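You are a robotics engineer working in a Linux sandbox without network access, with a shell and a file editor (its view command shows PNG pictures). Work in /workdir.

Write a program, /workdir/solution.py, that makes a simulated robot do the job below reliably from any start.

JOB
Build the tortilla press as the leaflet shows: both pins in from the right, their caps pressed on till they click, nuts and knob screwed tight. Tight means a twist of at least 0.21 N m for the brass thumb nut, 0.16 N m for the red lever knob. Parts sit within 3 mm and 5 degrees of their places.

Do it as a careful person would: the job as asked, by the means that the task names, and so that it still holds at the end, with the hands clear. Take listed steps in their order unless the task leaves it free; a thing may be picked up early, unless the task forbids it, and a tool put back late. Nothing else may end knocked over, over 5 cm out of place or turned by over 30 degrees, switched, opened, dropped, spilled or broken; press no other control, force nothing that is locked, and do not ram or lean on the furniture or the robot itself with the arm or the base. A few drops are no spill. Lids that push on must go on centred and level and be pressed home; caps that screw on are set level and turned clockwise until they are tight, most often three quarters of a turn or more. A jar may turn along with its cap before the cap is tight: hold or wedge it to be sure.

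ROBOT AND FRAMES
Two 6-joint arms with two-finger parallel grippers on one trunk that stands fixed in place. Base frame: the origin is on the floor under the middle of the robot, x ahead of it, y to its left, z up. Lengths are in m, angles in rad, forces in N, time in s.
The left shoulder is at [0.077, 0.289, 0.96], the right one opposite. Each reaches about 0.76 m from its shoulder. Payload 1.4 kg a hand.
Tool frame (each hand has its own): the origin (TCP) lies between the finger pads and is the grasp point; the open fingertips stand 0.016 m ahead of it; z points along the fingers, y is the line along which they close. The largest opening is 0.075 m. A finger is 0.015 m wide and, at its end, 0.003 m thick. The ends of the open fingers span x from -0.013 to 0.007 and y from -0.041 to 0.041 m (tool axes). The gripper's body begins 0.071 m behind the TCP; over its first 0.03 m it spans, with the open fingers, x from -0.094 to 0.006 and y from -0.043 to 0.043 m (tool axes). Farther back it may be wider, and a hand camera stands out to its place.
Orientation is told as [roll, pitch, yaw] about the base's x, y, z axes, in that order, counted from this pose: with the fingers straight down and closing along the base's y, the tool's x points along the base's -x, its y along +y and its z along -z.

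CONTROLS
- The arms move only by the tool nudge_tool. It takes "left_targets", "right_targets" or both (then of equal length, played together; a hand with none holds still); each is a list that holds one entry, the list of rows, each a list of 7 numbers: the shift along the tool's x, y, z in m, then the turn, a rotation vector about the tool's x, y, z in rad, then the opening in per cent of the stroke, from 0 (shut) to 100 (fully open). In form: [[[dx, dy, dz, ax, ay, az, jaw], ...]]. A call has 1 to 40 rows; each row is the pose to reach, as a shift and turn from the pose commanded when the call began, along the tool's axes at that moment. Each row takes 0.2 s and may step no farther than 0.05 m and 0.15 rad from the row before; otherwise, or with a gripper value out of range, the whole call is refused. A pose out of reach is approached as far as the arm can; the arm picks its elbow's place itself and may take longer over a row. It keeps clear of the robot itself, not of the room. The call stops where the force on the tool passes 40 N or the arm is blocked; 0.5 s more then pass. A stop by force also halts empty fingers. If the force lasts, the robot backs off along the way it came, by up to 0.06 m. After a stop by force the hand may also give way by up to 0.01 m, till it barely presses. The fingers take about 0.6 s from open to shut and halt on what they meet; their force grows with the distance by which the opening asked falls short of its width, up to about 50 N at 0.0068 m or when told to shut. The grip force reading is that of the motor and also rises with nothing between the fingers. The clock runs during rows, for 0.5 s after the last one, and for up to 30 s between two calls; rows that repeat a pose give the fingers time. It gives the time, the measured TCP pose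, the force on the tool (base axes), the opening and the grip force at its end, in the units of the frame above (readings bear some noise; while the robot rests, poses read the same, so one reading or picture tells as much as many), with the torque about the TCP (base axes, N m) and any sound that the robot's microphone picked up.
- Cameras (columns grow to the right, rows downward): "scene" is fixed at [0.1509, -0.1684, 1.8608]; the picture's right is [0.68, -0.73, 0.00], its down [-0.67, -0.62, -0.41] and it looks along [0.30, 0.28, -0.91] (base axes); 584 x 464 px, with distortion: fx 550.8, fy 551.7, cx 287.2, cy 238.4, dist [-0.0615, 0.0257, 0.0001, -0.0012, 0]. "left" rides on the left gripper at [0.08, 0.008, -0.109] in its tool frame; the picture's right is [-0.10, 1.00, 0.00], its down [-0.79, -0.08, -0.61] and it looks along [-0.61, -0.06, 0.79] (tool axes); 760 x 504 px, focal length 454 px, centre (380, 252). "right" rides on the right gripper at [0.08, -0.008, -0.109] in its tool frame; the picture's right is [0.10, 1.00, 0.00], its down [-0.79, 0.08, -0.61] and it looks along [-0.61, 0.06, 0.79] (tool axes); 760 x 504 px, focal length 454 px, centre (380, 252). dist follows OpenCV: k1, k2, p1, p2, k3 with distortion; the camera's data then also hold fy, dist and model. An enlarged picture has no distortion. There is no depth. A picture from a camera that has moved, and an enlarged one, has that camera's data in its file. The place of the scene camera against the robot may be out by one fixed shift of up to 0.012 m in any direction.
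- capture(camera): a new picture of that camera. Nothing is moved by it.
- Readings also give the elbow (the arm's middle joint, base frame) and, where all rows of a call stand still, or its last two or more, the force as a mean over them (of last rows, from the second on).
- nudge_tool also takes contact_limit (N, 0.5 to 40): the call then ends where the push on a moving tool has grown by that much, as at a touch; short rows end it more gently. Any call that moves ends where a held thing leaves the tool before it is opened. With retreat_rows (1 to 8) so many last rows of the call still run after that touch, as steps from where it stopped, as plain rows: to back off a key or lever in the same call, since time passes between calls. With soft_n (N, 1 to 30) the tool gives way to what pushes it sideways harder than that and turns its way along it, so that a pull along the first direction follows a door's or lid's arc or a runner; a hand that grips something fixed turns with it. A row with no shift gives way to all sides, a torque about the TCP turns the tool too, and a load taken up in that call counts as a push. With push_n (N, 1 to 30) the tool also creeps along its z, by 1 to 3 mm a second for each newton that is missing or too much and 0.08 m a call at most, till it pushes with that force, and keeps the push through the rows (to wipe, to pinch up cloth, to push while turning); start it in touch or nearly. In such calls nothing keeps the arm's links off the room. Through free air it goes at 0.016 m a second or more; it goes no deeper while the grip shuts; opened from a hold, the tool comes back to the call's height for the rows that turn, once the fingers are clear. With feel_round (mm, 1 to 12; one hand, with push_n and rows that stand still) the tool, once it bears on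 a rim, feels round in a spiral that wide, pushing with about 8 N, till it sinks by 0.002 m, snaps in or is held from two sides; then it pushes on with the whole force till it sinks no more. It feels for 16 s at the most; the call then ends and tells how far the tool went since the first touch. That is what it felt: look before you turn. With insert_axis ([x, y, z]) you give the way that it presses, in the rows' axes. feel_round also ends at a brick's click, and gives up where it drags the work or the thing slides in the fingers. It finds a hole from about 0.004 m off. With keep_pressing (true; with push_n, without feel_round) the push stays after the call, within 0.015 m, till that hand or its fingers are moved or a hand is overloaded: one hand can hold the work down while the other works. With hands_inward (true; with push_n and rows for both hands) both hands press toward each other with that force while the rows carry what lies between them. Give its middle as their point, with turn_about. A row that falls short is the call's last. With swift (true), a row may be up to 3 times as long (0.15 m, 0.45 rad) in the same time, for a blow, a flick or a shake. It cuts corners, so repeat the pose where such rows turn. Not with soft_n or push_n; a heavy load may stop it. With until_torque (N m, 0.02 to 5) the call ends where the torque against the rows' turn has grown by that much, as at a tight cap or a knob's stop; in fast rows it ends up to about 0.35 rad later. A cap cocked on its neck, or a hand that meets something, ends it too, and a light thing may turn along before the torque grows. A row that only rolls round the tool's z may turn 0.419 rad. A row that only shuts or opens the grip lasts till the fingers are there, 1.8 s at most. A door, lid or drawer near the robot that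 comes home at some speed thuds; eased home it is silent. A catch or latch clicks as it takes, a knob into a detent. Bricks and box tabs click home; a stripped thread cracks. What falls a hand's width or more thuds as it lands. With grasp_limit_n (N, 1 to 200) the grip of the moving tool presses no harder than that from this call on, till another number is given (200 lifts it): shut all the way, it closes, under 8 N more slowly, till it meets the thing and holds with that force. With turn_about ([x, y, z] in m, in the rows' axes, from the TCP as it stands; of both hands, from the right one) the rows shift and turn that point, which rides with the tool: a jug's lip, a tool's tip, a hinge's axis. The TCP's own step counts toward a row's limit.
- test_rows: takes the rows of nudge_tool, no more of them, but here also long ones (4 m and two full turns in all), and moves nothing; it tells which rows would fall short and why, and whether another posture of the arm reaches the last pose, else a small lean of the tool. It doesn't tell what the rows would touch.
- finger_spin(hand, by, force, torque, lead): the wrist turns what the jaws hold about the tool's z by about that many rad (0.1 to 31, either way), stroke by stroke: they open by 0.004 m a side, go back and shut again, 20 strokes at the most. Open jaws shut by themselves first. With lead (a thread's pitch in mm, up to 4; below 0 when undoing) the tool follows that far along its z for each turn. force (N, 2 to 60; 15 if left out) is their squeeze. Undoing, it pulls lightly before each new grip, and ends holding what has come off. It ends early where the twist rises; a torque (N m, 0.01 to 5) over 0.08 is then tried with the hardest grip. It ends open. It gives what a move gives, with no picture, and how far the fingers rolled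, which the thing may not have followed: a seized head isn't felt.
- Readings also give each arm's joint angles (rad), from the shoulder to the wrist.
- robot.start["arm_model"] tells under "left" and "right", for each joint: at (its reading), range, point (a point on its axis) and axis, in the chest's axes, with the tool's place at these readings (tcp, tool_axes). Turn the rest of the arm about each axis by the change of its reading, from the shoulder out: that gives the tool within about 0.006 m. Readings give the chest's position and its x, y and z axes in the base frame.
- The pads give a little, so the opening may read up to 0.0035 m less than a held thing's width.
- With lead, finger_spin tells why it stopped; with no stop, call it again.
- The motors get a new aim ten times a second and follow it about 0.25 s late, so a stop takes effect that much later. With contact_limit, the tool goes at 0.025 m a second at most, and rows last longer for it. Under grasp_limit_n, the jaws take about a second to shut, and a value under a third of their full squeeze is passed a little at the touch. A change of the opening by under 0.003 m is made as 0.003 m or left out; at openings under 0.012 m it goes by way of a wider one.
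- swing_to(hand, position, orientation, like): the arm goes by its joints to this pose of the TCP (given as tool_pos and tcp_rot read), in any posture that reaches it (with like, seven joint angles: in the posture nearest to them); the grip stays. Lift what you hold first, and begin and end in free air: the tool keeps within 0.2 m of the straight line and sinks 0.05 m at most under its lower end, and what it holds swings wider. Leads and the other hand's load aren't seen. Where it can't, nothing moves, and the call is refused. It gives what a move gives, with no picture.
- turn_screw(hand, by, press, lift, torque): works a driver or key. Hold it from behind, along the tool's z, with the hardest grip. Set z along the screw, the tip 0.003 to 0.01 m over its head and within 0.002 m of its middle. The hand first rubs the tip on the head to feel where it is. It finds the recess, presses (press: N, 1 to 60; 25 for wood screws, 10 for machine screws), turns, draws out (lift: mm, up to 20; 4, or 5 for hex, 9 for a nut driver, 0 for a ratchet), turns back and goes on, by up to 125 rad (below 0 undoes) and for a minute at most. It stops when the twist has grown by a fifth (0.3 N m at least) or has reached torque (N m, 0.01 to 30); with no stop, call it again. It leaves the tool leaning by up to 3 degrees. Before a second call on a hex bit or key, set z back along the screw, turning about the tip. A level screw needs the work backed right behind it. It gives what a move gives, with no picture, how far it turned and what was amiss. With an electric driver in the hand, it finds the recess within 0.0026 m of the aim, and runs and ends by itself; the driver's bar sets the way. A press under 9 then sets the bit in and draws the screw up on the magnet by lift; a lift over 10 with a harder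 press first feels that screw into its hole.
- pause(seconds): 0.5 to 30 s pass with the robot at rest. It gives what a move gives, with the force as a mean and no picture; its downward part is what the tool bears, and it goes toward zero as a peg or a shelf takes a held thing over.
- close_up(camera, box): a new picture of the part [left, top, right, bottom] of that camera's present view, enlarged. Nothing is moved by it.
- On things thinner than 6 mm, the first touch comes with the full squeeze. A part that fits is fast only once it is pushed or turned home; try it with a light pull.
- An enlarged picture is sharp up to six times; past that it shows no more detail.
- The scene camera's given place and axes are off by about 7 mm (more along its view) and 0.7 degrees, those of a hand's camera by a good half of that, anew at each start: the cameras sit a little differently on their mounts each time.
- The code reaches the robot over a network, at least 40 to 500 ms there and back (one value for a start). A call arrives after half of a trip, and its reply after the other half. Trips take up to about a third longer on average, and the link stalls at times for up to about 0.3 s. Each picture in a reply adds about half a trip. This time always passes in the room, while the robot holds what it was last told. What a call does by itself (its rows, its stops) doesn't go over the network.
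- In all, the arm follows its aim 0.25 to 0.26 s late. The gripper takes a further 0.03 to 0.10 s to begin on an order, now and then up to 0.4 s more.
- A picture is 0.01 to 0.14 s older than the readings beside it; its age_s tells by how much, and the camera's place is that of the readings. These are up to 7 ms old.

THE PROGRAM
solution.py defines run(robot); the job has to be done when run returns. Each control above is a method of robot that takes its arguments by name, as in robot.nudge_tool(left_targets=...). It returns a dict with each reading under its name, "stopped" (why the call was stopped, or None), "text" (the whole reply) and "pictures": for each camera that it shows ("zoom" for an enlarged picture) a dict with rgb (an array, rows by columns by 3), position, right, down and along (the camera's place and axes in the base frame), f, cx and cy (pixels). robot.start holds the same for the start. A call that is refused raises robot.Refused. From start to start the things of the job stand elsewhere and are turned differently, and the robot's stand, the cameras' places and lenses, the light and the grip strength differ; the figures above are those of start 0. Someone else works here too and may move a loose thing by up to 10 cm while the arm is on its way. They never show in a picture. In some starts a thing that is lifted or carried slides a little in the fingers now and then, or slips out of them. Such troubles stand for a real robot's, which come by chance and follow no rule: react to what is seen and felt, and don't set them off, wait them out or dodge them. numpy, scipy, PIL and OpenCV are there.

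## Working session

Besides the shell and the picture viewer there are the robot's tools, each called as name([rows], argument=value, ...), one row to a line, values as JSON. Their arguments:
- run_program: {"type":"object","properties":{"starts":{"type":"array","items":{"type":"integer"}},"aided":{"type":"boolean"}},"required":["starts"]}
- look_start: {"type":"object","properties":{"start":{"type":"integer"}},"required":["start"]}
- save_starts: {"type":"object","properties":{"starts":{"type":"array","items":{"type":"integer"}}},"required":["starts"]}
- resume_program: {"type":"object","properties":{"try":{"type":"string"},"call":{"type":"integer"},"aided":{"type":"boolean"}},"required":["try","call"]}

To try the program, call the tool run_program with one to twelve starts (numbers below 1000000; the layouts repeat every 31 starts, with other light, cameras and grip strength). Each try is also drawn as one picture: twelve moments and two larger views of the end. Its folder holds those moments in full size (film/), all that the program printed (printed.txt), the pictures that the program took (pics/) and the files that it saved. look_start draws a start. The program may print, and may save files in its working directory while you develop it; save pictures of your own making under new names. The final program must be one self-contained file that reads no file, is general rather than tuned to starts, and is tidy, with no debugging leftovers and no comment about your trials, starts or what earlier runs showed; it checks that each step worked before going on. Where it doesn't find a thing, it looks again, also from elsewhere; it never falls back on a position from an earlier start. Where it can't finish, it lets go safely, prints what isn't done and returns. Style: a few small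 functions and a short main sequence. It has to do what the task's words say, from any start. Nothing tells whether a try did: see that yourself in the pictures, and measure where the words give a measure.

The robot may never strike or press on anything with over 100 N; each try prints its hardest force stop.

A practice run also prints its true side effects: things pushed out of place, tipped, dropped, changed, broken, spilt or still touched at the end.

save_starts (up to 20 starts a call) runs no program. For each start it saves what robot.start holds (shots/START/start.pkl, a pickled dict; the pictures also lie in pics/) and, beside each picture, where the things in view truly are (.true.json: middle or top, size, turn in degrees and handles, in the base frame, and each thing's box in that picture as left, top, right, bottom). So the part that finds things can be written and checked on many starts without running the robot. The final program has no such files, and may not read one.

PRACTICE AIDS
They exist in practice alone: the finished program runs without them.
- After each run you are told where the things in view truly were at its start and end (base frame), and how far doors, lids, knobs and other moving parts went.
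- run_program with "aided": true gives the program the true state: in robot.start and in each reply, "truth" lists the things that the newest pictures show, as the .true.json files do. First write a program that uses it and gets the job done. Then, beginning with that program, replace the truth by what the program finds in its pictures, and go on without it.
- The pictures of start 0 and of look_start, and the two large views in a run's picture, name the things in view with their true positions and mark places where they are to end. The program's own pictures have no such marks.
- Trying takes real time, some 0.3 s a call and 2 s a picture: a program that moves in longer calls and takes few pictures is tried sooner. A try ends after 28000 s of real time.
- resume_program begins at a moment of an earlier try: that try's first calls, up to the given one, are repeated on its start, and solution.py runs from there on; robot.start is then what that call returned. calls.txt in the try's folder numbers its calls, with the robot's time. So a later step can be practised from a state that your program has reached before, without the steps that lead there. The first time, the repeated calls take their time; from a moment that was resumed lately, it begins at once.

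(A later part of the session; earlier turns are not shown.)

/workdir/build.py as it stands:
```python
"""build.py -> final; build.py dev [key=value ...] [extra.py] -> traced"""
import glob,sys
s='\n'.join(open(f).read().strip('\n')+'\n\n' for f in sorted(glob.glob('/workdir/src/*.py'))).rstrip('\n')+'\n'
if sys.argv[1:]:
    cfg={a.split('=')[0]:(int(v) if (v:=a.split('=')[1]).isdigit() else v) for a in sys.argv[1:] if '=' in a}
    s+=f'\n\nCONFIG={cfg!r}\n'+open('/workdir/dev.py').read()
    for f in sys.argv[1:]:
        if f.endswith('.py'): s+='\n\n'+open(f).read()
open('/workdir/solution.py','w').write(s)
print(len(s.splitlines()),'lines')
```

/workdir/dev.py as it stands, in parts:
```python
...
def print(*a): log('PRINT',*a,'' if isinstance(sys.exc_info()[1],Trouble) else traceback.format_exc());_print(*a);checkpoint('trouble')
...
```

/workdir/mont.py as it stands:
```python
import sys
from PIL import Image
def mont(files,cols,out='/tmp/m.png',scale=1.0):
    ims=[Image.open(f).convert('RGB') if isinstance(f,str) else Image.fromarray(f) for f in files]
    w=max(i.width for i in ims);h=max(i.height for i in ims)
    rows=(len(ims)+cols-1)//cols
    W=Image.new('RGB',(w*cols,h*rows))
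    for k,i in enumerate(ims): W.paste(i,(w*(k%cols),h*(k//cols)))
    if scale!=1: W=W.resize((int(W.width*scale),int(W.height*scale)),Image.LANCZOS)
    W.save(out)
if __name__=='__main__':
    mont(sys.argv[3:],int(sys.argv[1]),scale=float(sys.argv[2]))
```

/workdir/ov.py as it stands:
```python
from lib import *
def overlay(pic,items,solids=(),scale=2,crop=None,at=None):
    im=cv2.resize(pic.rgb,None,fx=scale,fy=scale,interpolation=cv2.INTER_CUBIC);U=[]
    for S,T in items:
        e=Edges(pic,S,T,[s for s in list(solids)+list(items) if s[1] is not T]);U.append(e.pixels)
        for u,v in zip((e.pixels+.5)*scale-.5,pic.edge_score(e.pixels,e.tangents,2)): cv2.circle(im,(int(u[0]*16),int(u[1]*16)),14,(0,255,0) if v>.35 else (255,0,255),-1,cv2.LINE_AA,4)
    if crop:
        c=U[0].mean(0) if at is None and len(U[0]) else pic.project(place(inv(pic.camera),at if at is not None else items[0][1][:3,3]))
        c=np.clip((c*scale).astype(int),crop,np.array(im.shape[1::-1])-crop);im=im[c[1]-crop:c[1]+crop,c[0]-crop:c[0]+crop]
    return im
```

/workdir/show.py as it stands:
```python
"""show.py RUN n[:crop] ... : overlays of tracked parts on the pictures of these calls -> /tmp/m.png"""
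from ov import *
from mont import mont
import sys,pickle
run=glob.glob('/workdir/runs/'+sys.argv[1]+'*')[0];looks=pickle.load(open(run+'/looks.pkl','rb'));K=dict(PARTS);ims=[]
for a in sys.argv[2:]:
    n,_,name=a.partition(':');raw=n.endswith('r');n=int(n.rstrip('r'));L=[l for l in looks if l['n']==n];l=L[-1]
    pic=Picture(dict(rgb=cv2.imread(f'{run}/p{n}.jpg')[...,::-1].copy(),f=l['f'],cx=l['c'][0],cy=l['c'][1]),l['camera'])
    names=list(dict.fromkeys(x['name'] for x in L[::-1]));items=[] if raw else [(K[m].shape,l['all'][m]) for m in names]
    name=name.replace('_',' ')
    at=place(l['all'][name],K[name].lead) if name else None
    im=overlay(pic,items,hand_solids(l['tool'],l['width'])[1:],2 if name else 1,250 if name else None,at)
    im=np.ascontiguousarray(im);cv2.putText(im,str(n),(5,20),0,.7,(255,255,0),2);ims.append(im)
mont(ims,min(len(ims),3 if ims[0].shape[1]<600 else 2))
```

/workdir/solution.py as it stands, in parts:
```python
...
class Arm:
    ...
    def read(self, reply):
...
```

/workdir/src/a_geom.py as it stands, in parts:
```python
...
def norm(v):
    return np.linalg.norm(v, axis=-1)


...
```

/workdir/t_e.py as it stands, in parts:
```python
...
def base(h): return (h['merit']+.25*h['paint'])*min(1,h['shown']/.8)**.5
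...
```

run_program(starts=[124,125,126,130,131,137,138,139,149,152,153,154])

```text
start 124: the program ran to its end; ended at 4019 s after 1472 calls; force stops 0; side effects: none; picture: runs/035_start124/film.png
truly, at the start (base frame, m): press base middle [0.536, 0.132, 0.772], turned -91.0 degrees; pressing plate middle [0.6, 0.342, 0.774], turned -174.0 degrees; pressure block middle [0.438, 0.378, 0.759], turned -153.0 degrees; lever fork middle [0.654, -0.129, 0.795], turned -92.0 degrees; press lever middle [0.484, 0.577, 0.765], turned -65.0 degrees; long pin middle [0.564, -0.137, 0.764], turned -2.0 degrees; short pin middle [0.505, -0.075, 0.764], turned -2.0 degrees; red pin cap middle [0.502, -0.165, 0.757], turned 178.0 degrees; red pin cap middle [0.5, -0.22, 0.757], turned 178.0 degrees; brass thumb nut middle [0.408, -0.018, 0.758], turned 40.0 degrees; brass thumb nut middle [0.4, -0.096, 0.758], turned 113.0 degrees; red lever knob middle [0.445, -0.227, 0.765], turned -106.0 degrees; blue prep board middle [0.55, 0.4, 0.744], turned -90.0 degrees; black prep board middle [0.548, -0.136, 0.752], turned -92.0 degrees; red peg middle [0.46, -0.715, 0.748], turned -6.0 degrees
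truly, at the end (base frame, m): press base middle [0.535, 0.132, 0.772], turned -91.0 degrees; pressing plate middle [0.557, 0.131, 0.796], turned -90.0 degrees; pressure block middle [0.571, 0.131, 0.821], turned -91.0 degrees; lever fork middle [0.433, 0.132, 0.817], turned -90.0 degrees; press lever middle [0.551, 0.13, 0.852], turned -91.0 degrees; long pin middle [0.639, 0.13, 0.781], turned 180.0 degrees; short pin middle [0.433, 0.131, 0.844], turned -1.0 degrees; red pin cap middle [0.639, 0.229, 0.781], turned 180.0 degrees; red pin cap middle [0.434, 0.174, 0.844], turned -1.0 degrees; brass thumb nut middle [0.433, 0.065, 0.792], turned 29.0 degrees; brass thumb nut middle [0.435, 0.201, 0.792], turned 95.0 degrees; red lever knob middle [0.661, 0.129, 0.879], turned -123.0 degrees; red peg middle [0.46, -0.715, 0.748], turned -6.0 degrees; blue prep board middle [0.55, 0.4, 0.744], turned -90.0 degrees
plate: the left arm was stopped
block: the block is not where it was
block: the left arm was stopped
first nut: tightened with 0.49 N m
second nut: tightened with 0.81 N m
knob: tightened with 0.49 N m
calls 1472 time 4018.6 cpu 406

start 125: the program ran to its end; ended at 3593 s after 1474 calls; force stops 0; side effects: none; picture: runs/035_start125/film.png
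truly, at the start (base frame, m): press base middle [0.455, 0.063, 0.772], turned 89.0 degrees; pressing plate middle [0.457, 0.271, 0.774], turned -90.0 degrees; pressure block middle [0.313, 0.328, 0.759], turned -172.0 degrees; lever fork middle [0.555, -0.17, 0.795], turned -90.0 degrees; press lever middle [0.435, 0.448, 0.768], turned -89.0 degrees; long pin middle [0.465, -0.181, 0.764], turned 0.0 degrees; short pin middle [0.405, -0.121, 0.764], turned 0.0 degrees; red pin cap middle [0.404, -0.21, 0.757], turned 180.0 degrees; red pin cap middle [0.404, -0.265, 0.757], turned 180.0 degrees; brass thumb nut middle [0.288, 0.023, 0.75], turned 159.0 degrees; brass thumb nut middle [0.359, -0.065, 0.758], turned 118.0 degrees; red lever knob middle [0.334, -0.228, 0.765], turned 103.0 degrees; black prep board middle [0.45, -0.18, 0.752], turned -90.0 degrees; blue prep board middle [0.436, 0.353, 0.744], turned -89.0 degrees
truly, at the end (base frame, m): press base middle [0.452, 0.063, 0.772], turned 90.0 degrees; pressing plate middle [0.431, 0.062, 0.796], turned 90.0 degrees; pressure block middle [0.418, 0.062, 0.821], turned 91.0 degrees; lever fork middle [0.553, 0.063, 0.817], turned 90.0 degrees; press lever middle [0.434, 0.064, 0.852], turned 90.0 degrees; long pin middle [0.349, 0.064, 0.781], turned 0.0 degrees; short pin middle [0.553, 0.064, 0.844], turned 0.0 degrees; red pin cap middle [0.553, 0.02, 0.844], turned 180.0 degrees; red pin cap middle [0.349, -0.035, 0.781], turned 0.0 degrees; brass thumb nut middle [0.554, -0.006, 0.792], turned 97.0 degrees; brass thumb nut middle [0.554, 0.13, 0.792], turned 138.0 degrees; red lever knob middle [0.324, 0.064, 0.879], turned -106.0 degrees; blue prep board middle [0.436, 0.353, 0.744], turned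 -89.0 degrees; red peg middle [0.36, -0.765, 0.748], turned -6.0 degrees
long pin: no grasp brings the long pin to its place
long pin: no grasp brings the long pin to its place
long pin: no grasp brings the long pin to its place
first nut: tightened with 0.40 N m
second nut: tightened with 0.51 N m
knob: tightened with 0.63 N m
calls 1474 time 3593.2 cpu 369

start 126: the program ran to its end; ended at 4457 s after 1755 calls; force stops 0; side effects: none; picture: runs/035_start126/film.png
truly, at the start (base frame, m): press base middle [0.565, 0.032, 0.772], turned -91.0 degrees; pressing plate middle [0.581, 0.252, 0.774], turned -97.0 degrees; pressure block middle [0.435, 0.164, 0.757], turned 173.0 degrees; lever fork middle [0.675, -0.202, 0.795], turned -105.0 degrees; press lever middle [0.554, 0.396, 0.768], turned -97.0 degrees; long pin middle [0.57, -0.242, 0.764], turned -1.0 degrees; short pin middle [0.511, -0.181, 0.764], turned -1.0 degrees; red pin cap middle [0.509, -0.27, 0.757], turned 179.0 degrees; red pin cap middle [0.508, -0.325, 0.757], turned 179.0 degrees; brass thumb nut middle [0.453, -0.091, 0.75], turned -56.0 degrees; brass thumb nut middle [0.448, -0.247, 0.758], turned 135.0 degrees; red lever knob middle [0.461, -0.331, 0.765], turned -85.0 degrees; blue prep board middle [0.543, 0.301, 0.744], turned -97.0 degrees
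truly, at the end (base frame, m): press base middle [0.566, 0.032, 0.772], turned -91.0 degrees; pressing plate middle [0.588, 0.032, 0.796], turned -91.0 degrees; pressure block middle [0.601, 0.031, 0.821], turned -89.0 degrees; lever fork middle [0.464, 0.033, 0.817], turned -90.0 degrees; press lever middle [0.583, 0.031, 0.852], turned -91.0 degrees; long pin middle [0.669, 0.03, 0.781], turned 179.0 degrees; short pin middle [0.465, 0.03, 0.844], turned 0.0 degrees; red pin cap middle [0.67, 0.129, 0.781], turned 179.0 degrees; red pin cap middle [0.465, 0.074, 0.844], turned 180.0 degrees; brass thumb nut middle [0.464, -0.035, 0.792], turned -120.0 degrees; brass thumb nut middle [0.465, 0.101, 0.792], turned 113.0 degrees; red lever knob middle [0.693, 0.03, 0.879], turned -180.0 degrees; blue prep board middle [0.543, 0.301, 0.744], turned -97.0 degrees
first cap: the first cap could not be brought to another place
first nut: tightened with 0.42 N m
second nut: the fingers have lost the second nut
second nut: tightened with 0.43 N m
knob: tightened with 0.36 N m
calls 1755 time 4456.6 cpu 384

start 130: the program ran to its end; ended at 3561 s after 1307 calls; force stops 0; side effects: none; picture: runs/035_start130/film.png
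truly, at the start (base frame, m): press base middle [0.533, 0.173, 0.772], turned -91.0 degrees; pressing plate middle [0.598, 0.397, 0.774], turned -88.0 degrees; pressure block middle [0.389, 0.327, 0.756], turned -169.0 degrees; lever fork middle [0.655, -0.07, 0.795], turned -90.0 degrees; press lever middle [0.551, 0.535, 0.768], turned -88.0 degrees; long pin middle [0.565, -0.081, 0.764], turned 0.0 degrees; short pin middle [0.505, -0.021, 0.764], turned 0.0 degrees; red pin cap middle [0.504, -0.11, 0.757], turned 180.0 degrees; red pin cap middle [0.504, -0.165, 0.757], turned 180.0 degrees; brass thumb nut middle [0.416, 0.026, 0.758], turned 77.0 degrees; brass thumb nut middle [0.453, -0.025, 0.758], turned -117.0 degrees; red lever knob middle [0.439, -0.133, 0.765], turned -158.0 degrees; red peg middle [0.46, -0.665, 0.748], turned -6.0 degrees; green peg middle [0.465, -0.72, 0.748], turned 5.0 degrees; pink peg middle [0.45, -0.775, 0.748], turned -2.0 degrees
truly, at the end (base frame, m): press base middle [0.533, 0.174, 0.772], turned -92.0 degrees; pressing plate middle [0.555, 0.174, 0.796], turned -91.0 degrees; pressure block middle [0.569, 0.173, 0.821], turned -92.0 degrees; lever fork middle [0.432, 0.177, 0.817], turned -92.0 degrees; press lever middle [0.549, 0.173, 0.852], turned -92.0 degrees; long pin middle [0.637, 0.171, 0.781], turned 179.0 degrees; short pin middle [0.431, 0.176, 0.844], turned 178.0 degrees; red pin cap middle [0.639, 0.27, 0.781], turned 179.0 degrees; red pin cap middle [0.432, 0.22, 0.844], turned 178.0 degrees; brass thumb nut middle [0.43, 0.109, 0.792], turned 54.0 degrees; brass thumb nut middle [0.434, 0.245, 0.792], turned -152.0 degrees; red lever knob middle [0.659, 0.169, 0.879], turned 135.0 degrees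; red peg middle [0.46, -0.665, 0.748], turned -6.0 degrees; blue prep board middle [0.553, 0.44, 0.744], turned -88.0 degrees; green peg middle [0.465, -0.72, 0.748], turned 5.0 degrees
first nut: tightened with 0.45 N m
second nut: tightened with 0.39 N m
knob: tightened with 0.40 N m
calls 1307 time 3560.9 cpu 337

start 131: the program ran to its end; ended at 4056 s after 1460 calls; force stops 0; side effects: none; picture: runs/035_start131/film.png
truly, at the start (base frame, m): press base middle [0.56, 0.13, 0.772], turned -90.0 degrees; pressing plate middle [0.548, 0.338, 0.774], turned -171.0 degrees; pressure block middle [0.407, 0.357, 0.759], turned 101.0 degrees; lever fork middle [0.668, -0.099, 0.795], turned -72.0 degrees; press lever middle [0.539, 0.491, 0.768], turned -92.0 degrees; long pin middle [0.565, -0.131, 0.764], turned 0.0 degrees; short pin middle [0.505, -0.071, 0.764], turned 0.0 degrees; red pin cap middle [0.504, -0.16, 0.757], turned 180.0 degrees; red pin cap middle [0.504, -0.215, 0.757], turned 180.0 degrees; brass thumb nut middle [0.513, 0.01, 0.75], turned -97.0 degrees; brass thumb nut middle [0.408, -0.113, 0.758], turned -55.0 degrees; red lever knob middle [0.412, -0.238, 0.765], turned 177.0 degrees; red peg middle [0.46, -0.715, 0.748], turned -6.0 degrees; blue prep board middle [0.534, 0.396, 0.744], turned -92.0 degrees; black prep board middle [0.55, -0.13, 0.752], turned -90.0 degrees
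truly, at the end (base frame, m): press base middle [0.551, 0.125, 0.772], turned -90.0 degrees; pressing plate middle [0.573, 0.125, 0.796], turned -90.0 degrees; pressure block middle [0.587, 0.125, 0.821], turned 87.0 degrees; lever fork middle [0.449, 0.126, 0.817], turned -91.0 degrees; press lever middle [0.567, 0.125, 0.852], turned -90.0 degrees; long pin middle [0.655, 0.123, 0.781], turned 180.0 degrees; short pin middle [0.449, 0.125, 0.844], turned 180.0 degrees; red pin cap middle [0.655, 0.222, 0.781], turned 180.0 degrees; red pin cap middle [0.45, 0.169, 0.844], turned 180.0 degrees; brass thumb nut middle [0.449, 0.057, 0.792], turned -119.0 degrees; brass thumb nut middle [0.45, 0.193, 0.792], turned -103.0 degrees; red lever knob middle [0.677, 0.124, 0.879], turned 161.0 degrees; blue prep board middle [0.534, 0.396, 0.744], turned -92.0 degrees; red peg middle [0.46, -0.715, 0.748], turned -6.0 degrees
first nut: tightened with 0.43 N m
second nut: there is no room to turn the second nut
second nut: there is no room to turn the second nut
second nut: there is no room to turn the second nut
second nut: tightened with 0.39 N m
knob: the right arm was stopped
knob: tightened with 0.40 N m
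calls 1460 time 4055.9 cpu 380

start 137: the program ran to its end; ended at 3550 s after 1383 calls; force stops 0; side effects: none; picture: runs/035_start137/film.png
truly, at the start (base frame, m): press base middle [0.505, 0.146, 0.772], turned -93.0 degrees; pressing plate middle [0.543, 0.36, 0.774], turned -89.0 degrees; pressure block middle [0.362, 0.383, 0.759], turned -59.0 degrees; lever fork middle [0.604, -0.121, 0.795], turned -87.0 degrees; press lever middle [0.447, 0.518, 0.768], turned -66.0 degrees; long pin middle [0.515, -0.136, 0.764], turned 3.0 degrees; short pin middle [0.452, -0.079, 0.764], turned 3.0 degrees; red pin cap middle [0.455, -0.168, 0.757], turned -177.0 degrees; red pin cap middle [0.458, -0.223, 0.757], turned -177.0 degrees; brass thumb nut middle [0.407, -0.022, 0.758], turned 95.0 degrees; brass thumb nut middle [0.37, -0.099, 0.758], turned -55.0 degrees; red lever knob middle [0.401, -0.241, 0.765], turned 105.0 degrees; red peg middle [0.41, -0.715, 0.748], turned -6.0 degrees; green peg middle [0.415, -0.77, 0.748], turned 5.0 degrees; blue prep board middle [0.499, 0.404, 0.744], turned -89.0 degrees
truly, at the end (base frame, m): press base middle [0.505, 0.147, 0.772], turned -93.0 degrees; pressing plate middle [0.527, 0.146, 0.796], turned -92.0 degrees; pressure block middle [0.54, 0.145, 0.821], turned -94.0 degrees; lever fork middle [0.404, 0.152, 0.817], turned -93.0 degrees; press lever middle [0.522, 0.145, 0.852], turned -93.0 degrees; long pin middle [0.609, 0.141, 0.781], turned 177.0 degrees; short pin middle [0.404, 0.151, 0.844], turned 176.0 degrees; red pin cap middle [0.613, 0.24, 0.781], turned 177.0 degrees; red pin cap middle [0.406, 0.195, 0.844], turned 176.0 degrees; brass thumb nut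 middle [0.4, 0.084, 0.792], turned 92.0 degrees; brass thumb nut middle [0.407, 0.22, 0.792], turned -91.0 degrees; red lever knob middle [0.631, 0.139, 0.879], turned -152.0 degrees; blue prep board middle [0.499, 0.404, 0.744], turned -89.0 degrees; red peg middle [0.41, -0.715, 0.748], turned -6.0 degrees; green peg middle [0.415, -0.77, 0.748], turned 5.0 degrees
first nut: tightened with 0.44 N m
second nut: tightened with 0.38 N m
knob: tightened with 0.47 N m
calls 1383 time 3550.3 cpu 380

start 138: the program ran to its end; ended at 3275 s after 1322 calls; force stops 0; side effects: none; picture: runs/035_start138/film.png
truly, at the start (base frame, m): press base middle [0.416, 0.125, 0.772], turned -88.0 degrees; pressing plate middle [0.443, 0.355, 0.774], turned -90.0 degrees; pressure block middle [0.258, 0.256, 0.758], turned -118.0 degrees; lever fork middle [0.509, -0.118, 0.795], turned -90.0 degrees; press lever middle [0.4, 0.495, 0.768], turned -90.0 degrees; long pin middle [0.419, -0.129, 0.764], turned 0.0 degrees; short pin middle [0.359, -0.069, 0.764], turned 0.0 degrees; red pin cap middle [0.358, -0.158, 0.757], turned 180.0 degrees; red pin cap middle [0.358, -0.213, 0.757], turned 180.0 degrees; brass thumb nut middle [0.263, -0.004, 0.758], turned -178.0 degrees; brass thumb nut middle [0.253, -0.091, 0.758], turned 36.0 degrees; red lever knob middle [0.267, -0.217, 0.765], turned -157.0 degrees; black prep board middle [0.404, -0.128, 0.752], turned -90.0 degrees; blue prep board middle [0.4, 0.4, 0.744], turned -90.0 degrees; press leaflet middle [0.708, 0.044, 0.873], turned -98.0 degrees
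truly, at the end (base frame, m): press base middle [0.416, 0.127, 0.772], turned -89.0 degrees; pressing plate middle [0.437, 0.127, 0.796], turned -88.0 degrees; pressure block middle [0.45, 0.128, 0.821], turned 89.0 degrees; lever fork middle [0.313, 0.124, 0.817], turned -88.0 degrees; press lever middle [0.431, 0.127, 0.852], turned -89.0 degrees; long pin middle [0.519, 0.129, 0.781], turned -179.0 degrees; red pin cap middle [0.517, 0.227, 0.781], turned -179.0 degrees; red lever knob middle [0.541, 0.129, 0.879], turned -127.0 degrees; blue prep board middle [0.4, 0.4, 0.744], turned -90.0 degrees; red peg middle [0.31, -0.715, 0.748], turned -6.0 degrees; green peg middle [0.315, -0.77, 0.748], turned 5.0 degrees
first nut: tightened with 0.40 N m
second nut: tightened with 0.38 N m
lever: the lever is not home
knob: tightened with 0.50 N m
calls 1322 time 3275.4 cpu 286

start 139: the program ran to its end; ended at 3789 s after 1447 calls; force stops 0; side effects: none; picture: runs/035_start139/film.png
truly, at the start (base frame, m): press base middle [0.488, 0.021, 0.772], turned -88.0 degrees; pressing plate middle [0.552, 0.253, 0.774], turned -89.0 degrees; pressure block middle [0.4, 0.219, 0.759], turned 1.0 degrees; lever fork middle [0.633, -0.22, 0.795], turned -179.0 degrees; press lever middle [0.465, 0.477, 0.766], turned 169.0 degrees; long pin middle [0.516, -0.231, 0.764], turned 0.0 degrees; short pin middle [0.456, -0.171, 0.764], turned 0.0 degrees; red pin cap middle [0.454, -0.26, 0.757], turned 180.0 degrees; red pin cap middle [0.454, -0.315, 0.757], turned 180.0 degrees; brass thumb nut middle [0.355, -0.106, 0.758], turned 70.0 degrees; brass thumb nut middle [0.39, -0.215, 0.758], turned -90.0 degrees; red lever knob middle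 [0.37, -0.327, 0.765], turned 148.0 degrees; black prep board middle [0.5, -0.23, 0.752], turned -90.0 degrees; blue prep board middle [0.508, 0.297, 0.744], turned -89.0 degrees
truly, at the end (base frame, m): press base middle [0.486, 0.023, 0.772], turned -89.0 degrees; pressing plate middle [0.509, 0.023, 0.796], turned -89.0 degrees; pressure block middle [0.522, 0.023, 0.821], turned 89.0 degrees; lever fork middle [0.384, 0.022, 0.817], turned -89.0 degrees; press lever middle [0.502, 0.023, 0.852], turned -89.0 degrees; long pin middle [0.59, 0.022, 0.781], turned -179.0 degrees; short pin middle [0.384, 0.02, 0.844], turned -179.0 degrees; red pin cap middle [0.588, 0.121, 0.781], turned -179.0 degrees; red pin cap middle [0.383, 0.064, 0.844], turned -179.0 degrees; brass thumb nut middle [0.386, -0.047, 0.792], turned 22.0 degrees; brass thumb nut middle [0.384, 0.089, 0.792], turned -148.0 degrees; red lever knob middle [0.612, 0.024, 0.879], turned -140.0 degrees; blue prep board middle [0.508, 0.297, 0.744], turned -89.0 degrees
first nut: tightened with 0.42 N m
second nut: tightened with 0.39 N m
lever: the left hand is held up by something
lever: the lever sits badly in the fingers
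lever: there is no place to put the lever down
lever: there is no place to put the lever down
knob: tightened with 0.46 N m
calls 1447 time 3788.5 cpu 315

start 149: the program ran to its end; ended at 3387 s after 1303 calls; force stops 0; side effects: none; picture: runs/035_start149/film.png
truly, at the start (base frame, m): press base middle [0.461, 0.092, 0.772], turned -89.0 degrees; pressing plate middle [0.543, 0.305, 0.774], turned -90.0 degrees; pressure block middle [0.413, 0.308, 0.759], turned -167.0 degrees; lever fork middle [0.603, -0.124, 0.795], turned -78.0 degrees; press lever middle [0.489, 0.478, 0.768], turned -62.0 degrees; long pin middle [0.509, -0.19, 0.764], turned -3.0 degrees; short pin middle [0.453, -0.127, 0.764], turned -3.0 degrees; red pin cap middle [0.447, -0.216, 0.757], turned 177.0 degrees; red pin cap middle [0.444, -0.271, 0.757], turned 177.0 degrees; brass thumb nut middle [0.379, -0.054, 0.758], turned 57.0 degrees; brass thumb nut middle [0.402, -0.193, 0.758], turned -46.0 degrees; red lever knob middle [0.388, -0.293, 0.765], turned -90.0 degrees; red peg middle [0.41, -0.765, 0.748], turned -6.0 degrees; black prep board middle [0.494, -0.188, 0.752], turned -93.0 degrees; blue prep board middle [0.5, 0.35, 0.744], turned -90.0 degrees
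truly, at the end (base frame, m): press base middle [0.459, 0.09, 0.772], turned -89.0 degrees; pressing plate middle [0.48, 0.091, 0.796], turned -89.0 degrees; pressure block middle [0.493, 0.091, 0.821], turned -91.0 degrees; lever fork middle [0.357, 0.088, 0.817], turned -89.0 degrees; press lever middle [0.474, 0.088, 0.852], turned -90.0 degrees; long pin middle [0.562, 0.091, 0.781], turned -179.0 degrees; short pin middle [0.356, 0.087, 0.844], turned 1.0 degrees; red pin cap middle [0.356, 0.131, 0.844], turned 1.0 degrees; red pin cap middle [0.561, 0.19, 0.781], turned 1.0 degrees; brass thumb nut middle [0.358, 0.021, 0.792], turned 0.0 degrees; brass thumb nut middle [0.356, 0.157, 0.792], turned -93.0 degrees; red lever knob middle [0.584, 0.088, 0.879], turned -165.0 degrees; blue prep board middle [0.5, 0.35, 0.744], turned -90.0 degrees; red peg middle [0.41, -0.765, 0.748], turned -6.0 degrees
first nut: tightened with 0.43 N m
second nut: tightened with 0.44 N m
knob: tightened with 0.67 N m
calls 1303 time 3387.0 cpu 364

start 152: the program ran to its end; ended at 3491 s after 1353 calls; force stops 0; side effects: none; picture: runs/035_start152/film.png
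truly, at the start (base frame, m): press base middle [0.497, 0.18, 0.772], turned -95.0 degrees; pressing plate middle [0.537, 0.399, 0.774], turned -91.0 degrees; pressure block middle [0.329, 0.403, 0.757], turned 146.0 degrees; lever fork middle [0.58, -0.078, 0.795], turned -78.0 degrees; press lever middle [0.497, 0.54, 0.768], turned -91.0 degrees; long pin middle [0.51, -0.082, 0.764], turned -4.0 degrees; short pin middle [0.454, -0.018, 0.764], turned -4.0 degrees; red pin cap middle [0.447, -0.107, 0.757], turned 176.0 degrees; red pin cap middle [0.444, -0.162, 0.757], turned 176.0 degrees; brass thumb nut middle [0.323, 0.049, 0.753], turned 89.0 degrees; brass thumb nut middle [0.395, -0.07, 0.758], turned -5.0 degrees; red lever knob middle [0.357, -0.133, 0.765], turned -44.0 degrees; red peg middle [0.41, -0.665, 0.748], turned -6.0 degrees; blue prep board middle [0.495, 0.445, 0.744], turned -91.0 degrees; black prep board middle [0.495, -0.08, 0.752], turned -94.0 degrees; green peg middle [0.415, -0.72, 0.748], turned 5.0 degrees
truly, at the end (base frame, m): press base middle [0.485, 0.165, 0.772], turned -91.0 degrees; pressing plate middle [0.506, 0.165, 0.796], turned -91.0 degrees; pressure block middle [0.52, 0.164, 0.821], turned 87.0 degrees; lever fork middle [0.382, 0.166, 0.817], turned -91.0 degrees; press lever middle [0.502, 0.165, 0.852], turned -91.0 degrees; long pin middle [0.588, 0.162, 0.781], turned 179.0 degrees; short pin middle [0.383, 0.165, 0.844], turned 179.0 degrees; red pin cap middle [0.59, 0.261, 0.781], turned 179.0 degrees; red pin cap middle [0.384, 0.209, 0.844], turned -1.0 degrees; brass thumb nut middle [0.382, 0.099, 0.792], turned -76.0 degrees; brass thumb nut middle [0.385, 0.235, 0.792], turned -9.0 degrees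; red lever knob middle [0.611, 0.163, 0.879], turned -149.0 degrees; blue prep board middle [0.495, 0.445, 0.744], turned -91.0 degrees; red peg middle [0.41, -0.665, 0.748], turned -6.0 degrees; green peg middle [0.415, -0.72, 0.748], turned 5.0 degrees; pink peg middle [0.4, -0.775, 0.748], turned -2.0 degrees
first nut: the first nut is not where it was
first nut: tightened with 0.38 N m
second nut: tightened with 0.40 N m
knob: tightened with 0.39 N m
calls 1353 time 3490.7 cpu 309

start 153: the program ran to its end; ended at 3596 s after 1225 calls; force stops 0; side effects: none; picture: runs/035_start153/film.png
truly, at the start (base frame, m): press base middle [0.417, 0.186, 0.772], turned -88.0 degrees; pressing plate middle [0.443, 0.421, 0.774], turned -88.0 degrees; pressure block middle [0.257, 0.322, 0.759], turned -77.0 degrees; lever fork middle [0.464, -0.023, 0.795], turned 89.0 degrees; press lever middle [0.395, 0.559, 0.768], turned -88.0 degrees; long pin middle [0.415, -0.081, 0.764], turned 0.0 degrees; short pin middle [0.355, -0.021, 0.764], turned 0.0 degrees; red pin cap middle [0.354, -0.11, 0.757], turned 180.0 degrees; red pin cap middle [0.354, -0.165, 0.757], turned 180.0 degrees; brass thumb nut middle [0.246, 0.083, 0.75], turned 112.0 degrees; brass thumb nut middle [0.231, -0.038, 0.75], turned -177.0 degrees; red lever knob middle [0.254, -0.171, 0.765], turned 49.0 degrees; red peg middle [0.31, -0.665, 0.748], turned -6.0 degrees; black prep board middle [0.4, -0.08, 0.752], turned -90.0 degrees; blue tin middle [0.46, -0.705, 0.765], turned 90.0 degrees; blue prep board middle [0.398, 0.464, 0.744], turned -88.0 degrees
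truly, at the end (base frame, m): press base middle [0.417, 0.188, 0.772], turned -89.0 degrees; pressing plate middle [0.439, 0.188, 0.796], turned -89.0 degrees; pressure block middle [0.452, 0.188, 0.821], turned -90.0 degrees; lever fork middle [0.316, 0.186, 0.817], turned -89.0 degrees; press lever middle [0.434, 0.189, 0.852], turned -89.0 degrees; long pin middle [0.521, 0.19, 0.781], turned -179.0 degrees; short pin middle [0.316, 0.183, 0.844], turned 1.0 degrees; red pin cap middle [0.518, 0.288, 0.781], turned -179.0 degrees; red pin cap middle [0.315, 0.227, 0.844], turned -179.0 degrees; brass thumb nut middle [0.317, 0.117, 0.792], turned 74.0 degrees; brass thumb nut middle [0.314, 0.253, 0.792], turned -129.0 degrees; red lever knob middle [0.543, 0.191, 0.879], turned -54.0 degrees; blue prep board middle [0.398, 0.464, 0.744], turned -88.0 degrees; red peg middle [0.31, -0.665, 0.748], turned -6.0 degrees; green peg middle [0.315, -0.72, 0.748], turned 5.0 degrees; blue tin middle [0.46, -0.705, 0.765], turned 90.0 degrees
first nut: tightened with 0.43 N m
second nut: tightened with 0.42 N m
lever: the left arm was stopped
knob: the right arm was stopped
knob: tightened with 0.38 N m
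calls 1225 time 3595.6 cpu 297

start 154: the program ran to its end; ended at 4012 s after 1403 calls; force stops 0; side effects: none; picture: runs/035_start154/film.png
truly, at the start (base frame, m): press base middle [0.529, 0.066, 0.772], turned -89.0 degrees; pressing plate middle [0.536, 0.271, 0.774], turned -89.0 degrees; pressure block middle [0.327, 0.216, 0.757], turned -157.0 degrees; lever fork middle [0.571, -0.227, 0.795], turned 81.0 degrees; press lever middle [0.491, 0.41, 0.768], turned -89.0 degrees; long pin middle [0.514, -0.244, 0.764], turned -5.0 degrees; short pin middle [0.46, -0.179, 0.764], turned -5.0 degrees; red pin cap middle [0.451, -0.268, 0.757], turned 175.0 degrees; red pin cap middle [0.446, -0.323, 0.757], turned 175.0 degrees; brass thumb nut middle [0.413, -0.094, 0.752], turned -59.0 degrees; brass thumb nut middle [0.37, -0.169, 0.758], turned -95.0 degrees; red lever knob middle [0.377, -0.276, 0.765], turned 111.0 degrees; black prep board middle [0.499, -0.242, 0.752], turned -95.0 degrees; blue prep board middle [0.492, 0.315, 0.744], turned -89.0 degrees
truly, at the end (base frame, m): press base middle [0.529, 0.068, 0.772], turned -89.0 degrees; pressing plate middle [0.552, 0.069, 0.796], turned -89.0 degrees; pressure block middle [0.565, 0.069, 0.821], turned -90.0 degrees; lever fork middle [0.428, 0.067, 0.817], turned -89.0 degrees; press lever middle [0.546, 0.067, 0.852], turned -89.0 degrees; long pin middle [0.633, 0.069, 0.781], turned -179.0 degrees; short pin middle [0.427, 0.064, 0.844], turned 1.0 degrees; red pin cap middle [0.632, 0.168, 0.781], turned -179.0 degrees; red pin cap middle [0.426, 0.108, 0.844], turned 1.0 degrees; brass thumb nut middle [0.429, -0.002, 0.792], turned -89.0 degrees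; brass thumb nut middle [0.427, 0.134, 0.792], turned -126.0 degrees; red lever knob middle [0.655, 0.069, 0.879], turned -133.0 degrees; blue prep board middle [0.492, 0.315, 0.744], turned -89.0 degrees
plate: the plate is not home
first nut: tightened with 0.43 N m
second nut: tightened with 0.49 N m
knob: tightened with 0.38 N m
calls 1403 time 4011.5 cpu 306
```

```bash
cd /workdir; cat endpose.py | head -40; ls runs/035_start138 | grep -v "^p[0-9]\|^cp_" ; ls runs/035_start138/film | head -20
```

```text
import sys,pickle,glob,numpy as np
np.set_printoptions(precision=1,suppress=True,linewidth=200,floatmode='fixed')
for run in sys.argv[1:]:
    L=pickle.load(open(glob.glob(f'/workdir/runs/{run}*')[0]+'/looks.pkl','rb'))
    last={}
    for l in L[-60:]:
        names=[t['name'] for t in l['truth']]
        for n in set(names):
            ts=[t for t in l['truth'] if t['name']==n]
            if len(ts)>=len(last.get(n,[])): last[n]=ts
    b=last['press base'][0];a=np.radians(b['yaw']+90);R=np.array([[np.cos(a),-np.sin(a),0],[np.sin(a),np.cos(a),0],[0,0,1]])
    out=[]
    for n in ['pressing plate','pressure block','lever fork','press lever','long pin','short pin','red pin cap','brass thumb nut','red lever knob']:
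        for t in sorted(last.get(n,[]),key=lambda t:(round(t['centre'][2],2),((np.array(t['centre'])-b['centre'])@R)[1])):
            p=(np.array(t['centre'])-b['centre'])@R*1e3
            out.append(f"{n.split()[-1][:3]} {p[0]:.0f},{p[1]:.0f},{p[2]:.0f}"+(f" y{(t['yaw']-b['yaw']+90)%180-90:.0f}t{t['tilt']}" if n.split()[-1] in('plate','block','fork','lever') else ''))
    print(run[4:],' | '.join(out))
calls.pkl
calls.txt
film
film.png
looks.pkl
pics
printed.txt
solution.py
trace.txt
00_0s.png
01_63s.png
02_152s.png
03_309s.png
04_486s.png
05_748s.png
06_1040s.png
07_1293s.png
08_1592s.png
09_2181s.png
10_2694s.png
11_3275s.png
```

View /workdir/runs/035_start138/film.png

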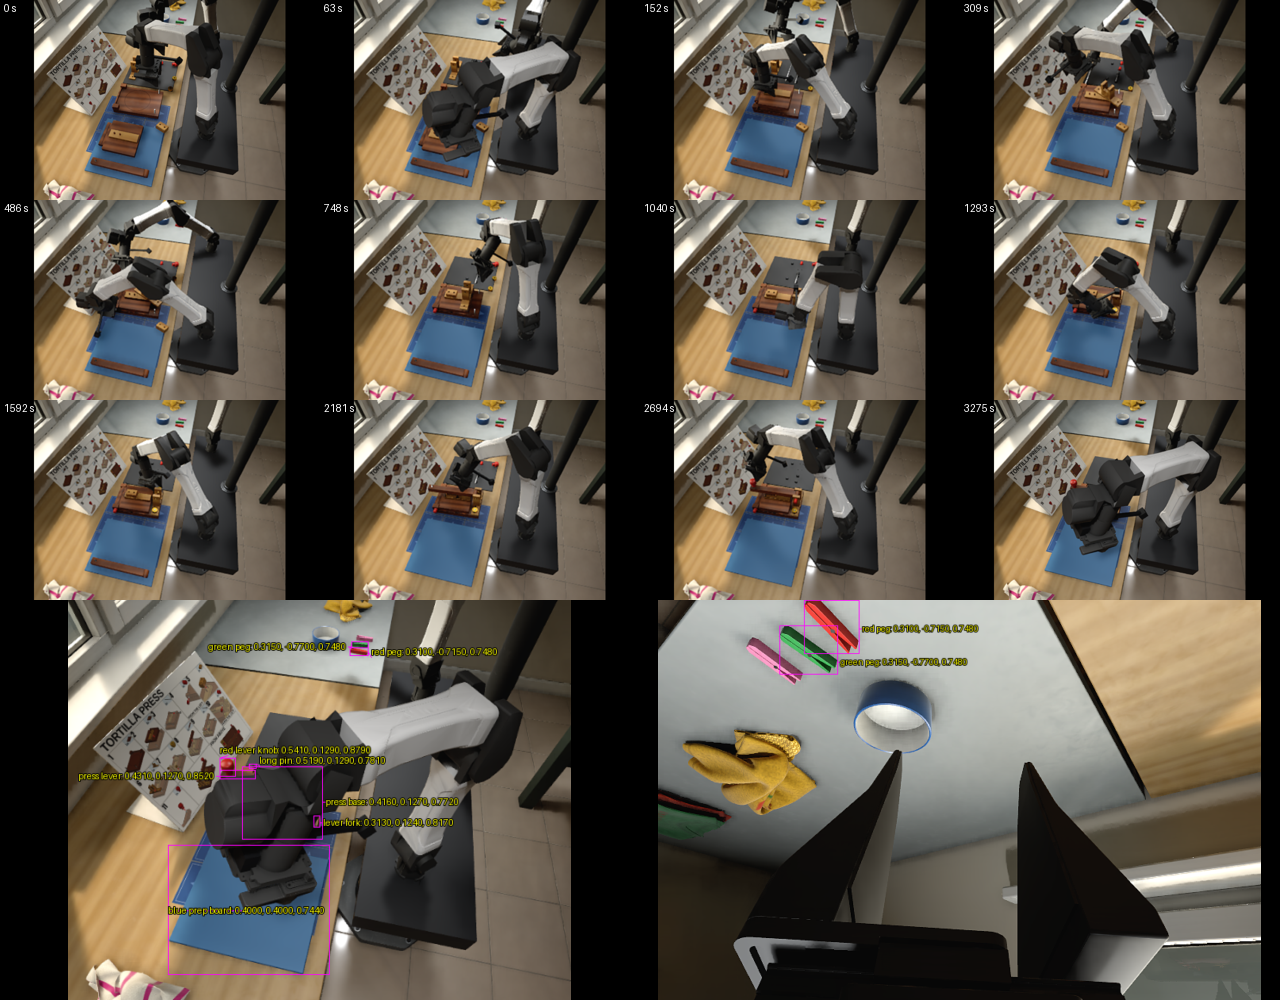

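```bash
cd /workdir && ls -l --time-style=full-iso solution.py runs/035_start*/film.png | awk '{print $6,$7,$9}'; grep PRINT runs/035_start138/trace.txt; grep -E "< verify|heard" runs/035_start138/trace.txt | cut -c1-170; tail -n 25 runs/035_start138/trace.txt | cut -c1-150
```

```text
1970-01-01 00:00:00.000000000 runs/035_start124/film.png
1970-01-01 00:00:00.000000000 runs/035_start125/film.png
1970-01-01 00:00:00.000000000 runs/035_start126/film.png
1970-01-01 00:00:00.000000000 runs/035_start130/film.png
1970-01-01 00:00:00.000000000 runs/035_start131/film.png
1970-01-01 00:00:00.000000000 runs/035_start137/film.png
1970-01-01 00:00:00.000000000 runs/035_start138/film.png
1970-01-01 00:00:00.000000000 runs/035_start139/film.png
1970-01-01 00:00:00.000000000 runs/035_start149/film.png
1970-01-01 00:00:00.000000000 runs/035_start152/film.png
1970-01-01 00:00:00.000000000 runs/035_start153/film.png
1970-01-01 00:00:00.000000000 runs/035_start154/film.png
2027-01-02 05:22:36.377054122 solution.py
 613 1471.2   PRINT first nut: tightened with 0.40 N m NoneType: None
 807 2014.3   PRINT second nut: tightened with 0.38 N m NoneType: None
 871 2136.4  PRINT lever: the lever is not home 
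1296 3210.9   PRINT knob: tightened with 0.50 N m NoneType: None
1322 3275.4 PRINT calls 1322 time 3275.4 cpu 286 NoneType: None
  71  191.3  < verify None offset [-0.5 -0.5 -0.0] turn [-0.1  0.0 -0.1] cpu 2
 203  416.4  < verify None offset [ 0.5 -0.5  0.6] turn [ 0.1  0.0 -0.0] cpu 3
 268  536.6     . nudge r 2  w17.9 g57.5 F[-1.8, -19.9, -0.4] T[-0.29, -0.08, -0.01]  heard: snap
 294  585.4  < verify None offset [ 0.0 -0.0 -0.0] turn [ 0.0  0.0 -0.0] cpu 3
 360  735.8  < verify None offset [ 0.8 -0.4  0.4] turn [-0.0  0.0 -0.0] cpu 2
 403  827.6  < verify None offset [-0.5  0.5 -0.0] turn [ 0.1 -0.3  0.1] cpu 2
 617 1483.2  < verify None offset [ 0.1  0.0 -0.1] turn [ 0.0  0.0 -0.0] cpu 3
 811 2025.4  < verify None offset [-0.0  0.1 -0.2] turn [-0.0 -0.0 -0.0] cpu 2
 871 2136.4  < verify TROUBLE the lever is not home
 925 2257.4  < verify None offset [-0.3  0.1  0.8] turn [-0.1 -0.1 -0.1] cpu 2
 979 2367.1  < verify None offset [0.6 0.8 0.2] turn [-0.0 -0.0  0.0] cpu 2
1058 2502.7     . nudge l 2  w16.4 g57.4 F[-0.9, 16.3, -4.6] T[0.29, -0.04, 0.05]  heard: snap
1083 2549.2  < verify None offset [-0.1 -0.1  0.0] turn [ 0.1 -0.0  0.0] cpu 2
1321 3269.2  < verify None offset [-0.3  0.2  0.4] turn [-0.0 -0.2 -0.0] cpu 2
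1317 3259.2    < inspect True  cpu 2
1317 3259.2   < centre_lever None offset [-0.3  0.2  0.5] turn [-0.1 -0.3  0.0] cpu 8
1317 3259.2  < screw_on None offset [-0.3  0.2  0.5] turn [-0.1 -0.3  0.0] cpu 43
1317 3259.2  > verify seat of knob
1317 3259.2   > inspect knob
1317 3259.2    > park right
1318 3262.5    . nudge l 9  w49.9 g0.2 F[-1.04, 1.55, -0.31] T[0.01, 0.03, 0.0] 
1319 3262.5    see l base n34 sh0.79 m0.64 [-0.2 -0.3 -0.1] [-0.0  0.0 -0.0] 
1319 3262.5    see l lever n103 sh0.80 m0.74 [ 0.2 -0.1 -0.3] [-0.2  0.1 -0.0] 
1319 3262.5    see l knob n107 sh0.74 m0.67 [-0.5  0.1  0.3] [ 0.1 -0.1 -0.0] 
1319 3262.5    > park right
1320 3269.2    . nudge l 24  w49.9 g0.1 F[1.45, -0.59, 0.5] T[0.03, 0.01, 0.02] 
1321 3269.2    see l base n36 sh0.80 m0.60 [ 0.2 -0.0 -0.0] [-0.0 -0.0  0.0] 
1321 3269.2    see l lever n148 sh0.79 m0.79 [-0.4 -0.5  0.5] [ 0.1 -0.0 -0.0] 
1321 3269.2    see l knob n103 sh0.69 m0.69 [0.1 0.5 0.3] [-0.0 -0.0  0.0] 
1321 3269.2   < inspect True  cpu 2
1321 3269.2  < verify None offset [-0.3  0.2  0.4] turn [-0.0 -0.2 -0.0] cpu 2
1321 3269.2 < do_step None offset [-0.3  0.2  0.4] turn [-0.0 -0.2 -0.0] cpu 45
1321 3269.2 > park left
1322 3275.4  . nudge l 26  w49.9 g0.1 F[0.72, 0.54, 0.8] T[-0.05, 0.0, -0.01] 
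1322 3275.4 > park right
1322 3275.4 == checkpoint end
1322 3275.4 PRINT calls 1322 time 3275.4 cpu 286 NoneType: None

1322 3275.4 == checkpoint trouble
```

```bash
cd /workdir && ls -ld --time-style=full-iso runs runs/035_start* runs/035_start138/* | grep -v "1970-01-01" | awk '{print $6,$7,$9}' | head -30; ls -ldt --time-style=full-iso /tmp/bash_jobs.*/* | head -5 | awk '{print $6,$7,$9}'; diff -r src old/src_035 && echo "src = batch 035"; python build.py && python -c "import ast;ast.parse(open('solution.py').read())" && grep -n "open(\|pickle\|imwrite\|CONFIG\|print(" solution.py
```

```text
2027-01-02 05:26:16.463435248 runs
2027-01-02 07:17:44.595717343 runs/035_start124
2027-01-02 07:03:33.247681434 runs/035_start125
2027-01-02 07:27:20.719741643 runs/035_start126
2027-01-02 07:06:26.843688756 runs/035_start130
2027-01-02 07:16:42.387714719 runs/035_start131
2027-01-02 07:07:22.307691096 runs/035_start137
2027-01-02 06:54:50.095659369 runs/035_start138
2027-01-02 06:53:39.705224316 runs/035_start138/calls.pkl
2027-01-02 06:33:31.219605428 runs/035_start138/cp_1083.pkl
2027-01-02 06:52:31.027653503 runs/035_start138/cp_1296.pkl
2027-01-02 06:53:39.723656400 runs/035_start138/cp_1322.pkl
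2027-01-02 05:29:58.915444631 runs/035_start138/cp_20.pkl
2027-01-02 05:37:20.071463238 runs/035_start138/cp_203.pkl
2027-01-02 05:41:28.123473701 runs/035_start138/cp_294.pkl
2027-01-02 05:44:57.091482515 runs/035_start138/cp_360.pkl
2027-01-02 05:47:04.671487896 runs/035_start138/cp_403.pkl
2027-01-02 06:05:18.883534048 runs/035_start138/cp_613.pkl
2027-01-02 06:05:31.247534569 runs/035_start138/cp_617.pkl
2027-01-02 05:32:17.091450459 runs/035_start138/cp_71.pkl
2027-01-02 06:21:58.743576220 runs/035_start138/cp_807.pkl
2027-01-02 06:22:09.915576691 runs/035_start138/cp_811.pkl
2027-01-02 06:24:24.711582377 runs/035_start138/cp_871.pkl
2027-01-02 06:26:38.279588011 runs/035_start138/cp_925.pkl
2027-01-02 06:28:46.023593399 runs/035_start138/cp_979.pkl
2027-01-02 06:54:49.695659352 runs/035_start138/film
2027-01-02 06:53:39.663656398 runs/035_start138/looks.pkl
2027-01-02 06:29:57.619044662 runs/035_start138/p1001.jpg
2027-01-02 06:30:08.379869279 runs/035_start138/p1006.jpg
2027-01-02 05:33:42.696612441 runs/035_start138/p101.jpg
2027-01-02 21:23:14.283359426 /tmp/bash_jobs.1000/4123c0db710b
src = batch 035
2162 lines
2076:    print(f"{seat.part.name}: tightened with {twists[-1]:.2f} N m")
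2145:            print(f"{seat.part.name}: {trouble}")
2159:        print(f"Stopped: {trouble}. Not done:", ", ".join(name for name, *_ in STEPS if cell.parts[name] not in cell.built))
```

```bash
cd /workdir && cat > ends035.py <<'EOF'
import numpy as np
# true end poses as printed by the run: base(x,y,yaw), then parts
R={
124:((535,132,-91),dict(plate=(557,131,796),block=(571,131,821),fork=(433,132,817),lever=(551,130,852),lpin=(639,130,781),spin=(433,131,844),lcap=(639,229,781),scap=(434,174,844),nutR=(433,65,792),nutL=(435,201,792),knob=(661,129,879))),
125:((452,63,90),dict(plate=(431,62,796),block=(418,62,821),fork=(553,63,817),lever=(434,64,852),lpin=(349,64,781),spin=(553,64,844),lcap=(349,-35,781),scap=(553,20,844),nutR=(554,130,792),nutL=(554,-6,792),knob=(324,64,879))),
126:((566,32,-91),dict(plate=(588,32,796),block=(601,31,821),fork=(464,33,817),lever=(583,31,852),lpin=(669,30,781),spin=(465,30,844),lcap=(670,129,781),scap=(465,74,844),nutR=(464,-35,792),nutL=(465,101,792),knob=(693,30,879))),
130:((533,174,-92),dict(plate=(555,174,796),block=(569,173,821),fork=(432,177,817),lever=(549,173,852),lpin=(637,171,781),spin=(431,176,844),lcap=(639,270,781),scap=(432,220,844),nutR=(430,109,792),nutL=(434,245,792),knob=(659,169,879))),
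131:((551,125,-90),dict(plate=(573,125,796),block=(587,125,821),fork=(449,126,817),lever=(567,125,852),lpin=(655,123,781),spin=(449,125,844),lcap=(655,222,781),scap=(450,169,844),nutR=(449,57,792),nutL=(450,193,792),knob=(677,124,879))),
137:((505,147,-93),dict(plate=(527,146,796),block=(540,145,821),fork=(404,152,817),lever=(522,145,852),lpin=(609,141,781),spin=(404,151,844),lcap=(613,240,781),scap=(406,195,844),nutR=(400,84,792),nutL=(407,220,792),knob=(631,139,879))),
138:((416,127,-89),dict(plate=(437,127,796),block=(450,128,821),fork=(313,124,817),lever=(431,127,852),lpin=(519,129,781),lcap=(517,227,781),knob=(541,129,879))),
139:((486,23,-89),dict(plate=(509,23,796),block=(522,23,821),fork=(384,22,817),lever=(502,23,852),lpin=(590,22,781),spin=(384,20,844),lcap=(588,121,781),scap=(383,64,844),nutR=(386,-47,792),nutL=(384,89,792),knob=(612,24,879))),
149:((459,90,-89),dict(plate=(480,91,796),block=(493,91,821),fork=(357,88,817),lever=(474,88,852),lpin=(562,91,781),spin=(356,87,844),lcap=(561,190,781),scap=(356,131,844),nutR=(358,21,792),nutL=(356,157,792),knob=(584,88,879))),
152:((485,165,-91),dict(plate=(506,165,796),block=(520,164,821),fork=(382,166,817),lever=(502,165,852),lpin=(588,162,781),spin=(383,165,844),lcap=(590,261,781),scap=(384,209,844),nutR=(382,99,792),nutL=(385,235,792),knob=(611,163,879))),
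153:((417,188,-89),dict(plate=(439,188,796),block=(452,188,821),fork=(316,186,817),lever=(434,189,852),lpin=(521,190,781),spin=(316,183,844),lcap=(518,288,781),scap=(315,227,844),nutR=(317,117,792),nutL=(314,253,792),knob=(543,191,879))),
154:((529,68,-89),dict(plate=(552,69,796),block=(565,69,821),fork=(428,67,817),lever=(546,67,852),lpin=(633,69,781),spin=(427,64,844),lcap=(632,168,781),scap=(426,108,844),nutR=(429,-2,792),nutL=(427,134,792),knob=(655,69,879))),
}
G=dict(plate=(22,0,796),block=(35,0,821),fork=(-102,0,817),lever=(16,0,852),lpin=(103,-1,781),lcap=(103,98,781),spin=(-102,-1,844),scap=(-102,42,844),nutL=(-102,68,792),nutR=(-102,-68,792),knob=(126,0,879))
def report(R):
  for s,((x,y,a),P) in R.items():
    best=None
    for da in np.linspace(-.5,.5,11):
        t=np.radians(a+da+90);M=np.array([[np.cos(t),-np.sin(t),0],[np.sin(t),np.cos(t),0],[0,0,1]])
        e={k:np.linalg.norm((np.array(v)-[x,y,0])@M-G[k]) for k,v in P.items()}
        c=sum(v*v for v in e.values())
        if best is None or c<best[0]: best=(c,e)
    e=best[1];k=max(e,key=e.get);print(s,len(e),'parts, worst',k,round(e[k],1),'mm')
if __name__=='__main__': report(R)
EOF
python ends035.py; for s in 124 125 126 130 131 137 138 139 149 152 153 154; do echo -n "$s snaps $(grep -c 'heard:.*snap' runs/035_start$s/trace.txt) other: "; grep -o "heard: .*" runs/035_start$s/trace.txt | grep -v "^heard: snap *$" | tr '\n' ' '; grep -o "STOP .*" runs/035_start$s/trace.txt | cut -c1-70 | tr '\n' ';'; echo; done; python show.py 035_start138 1081 1083 1315 1317 2>&1 | tail -1; grep -E "^ *(10[89][0-9]|11[0-9][0-9]|1[23][0-9][0-9]) .*see . (second cap|short pin|first nut|second nut)" runs/035_start138/trace.txt | tail -12 | cut -c1-120
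```

```text
124 11 parts, worst lever 1.8 mm
125 11 parts, worst lever 2.2 mm
126 11 parts, worst spin 2.1 mm
130 11 parts, worst lpin 1.5 mm
131 11 parts, worst scap 1.3 mm
137 11 parts, worst lever 1.5 mm
138 7 parts, worst knob 1.3 mm
139 11 parts, worst nutR 1.6 mm
149 11 parts, worst knob 3.5 mm
152 11 parts, worst fork 1.3 mm
153 11 parts, worst spin 1.6 mm
154 11 parts, worst lever 1.6 mm
124 snaps 2 other: STOP stopped in row 4 (left hand): the held thing left the tool; the c;STOP stopped in row 19 (left hand): the held thing left the tool; the ;
125 snaps 2 other: 
126 snaps 2 other: 
130 snaps 2 other: 
131 snaps 2 other: STOP stopped in row 17 (right hand): the held thing left the tool; the;
137 snaps 2 other: 
138 snaps 2 other: 
139 snaps 2 other: 
149 snaps 2 other: 
152 snaps 2 other: 
153 snaps 2 other: STOP stopped in row 4 (left hand): the held thing left the tool; the c;STOP stopped in row 17 (right hand): the held thing left the tool; the;
154 snaps 2 other: 
1081 2541.3    see l second cap n78 sh0.71 m0.64 [ 0.5 -0.7  3.4] [ 0.2 -0.2 -0.0] 
1083 2549.2    see l second cap n57 sh0.78 m0.64 [-0.7  0.1 -0.1] [ 0.1 -0.1  0.0] 
```

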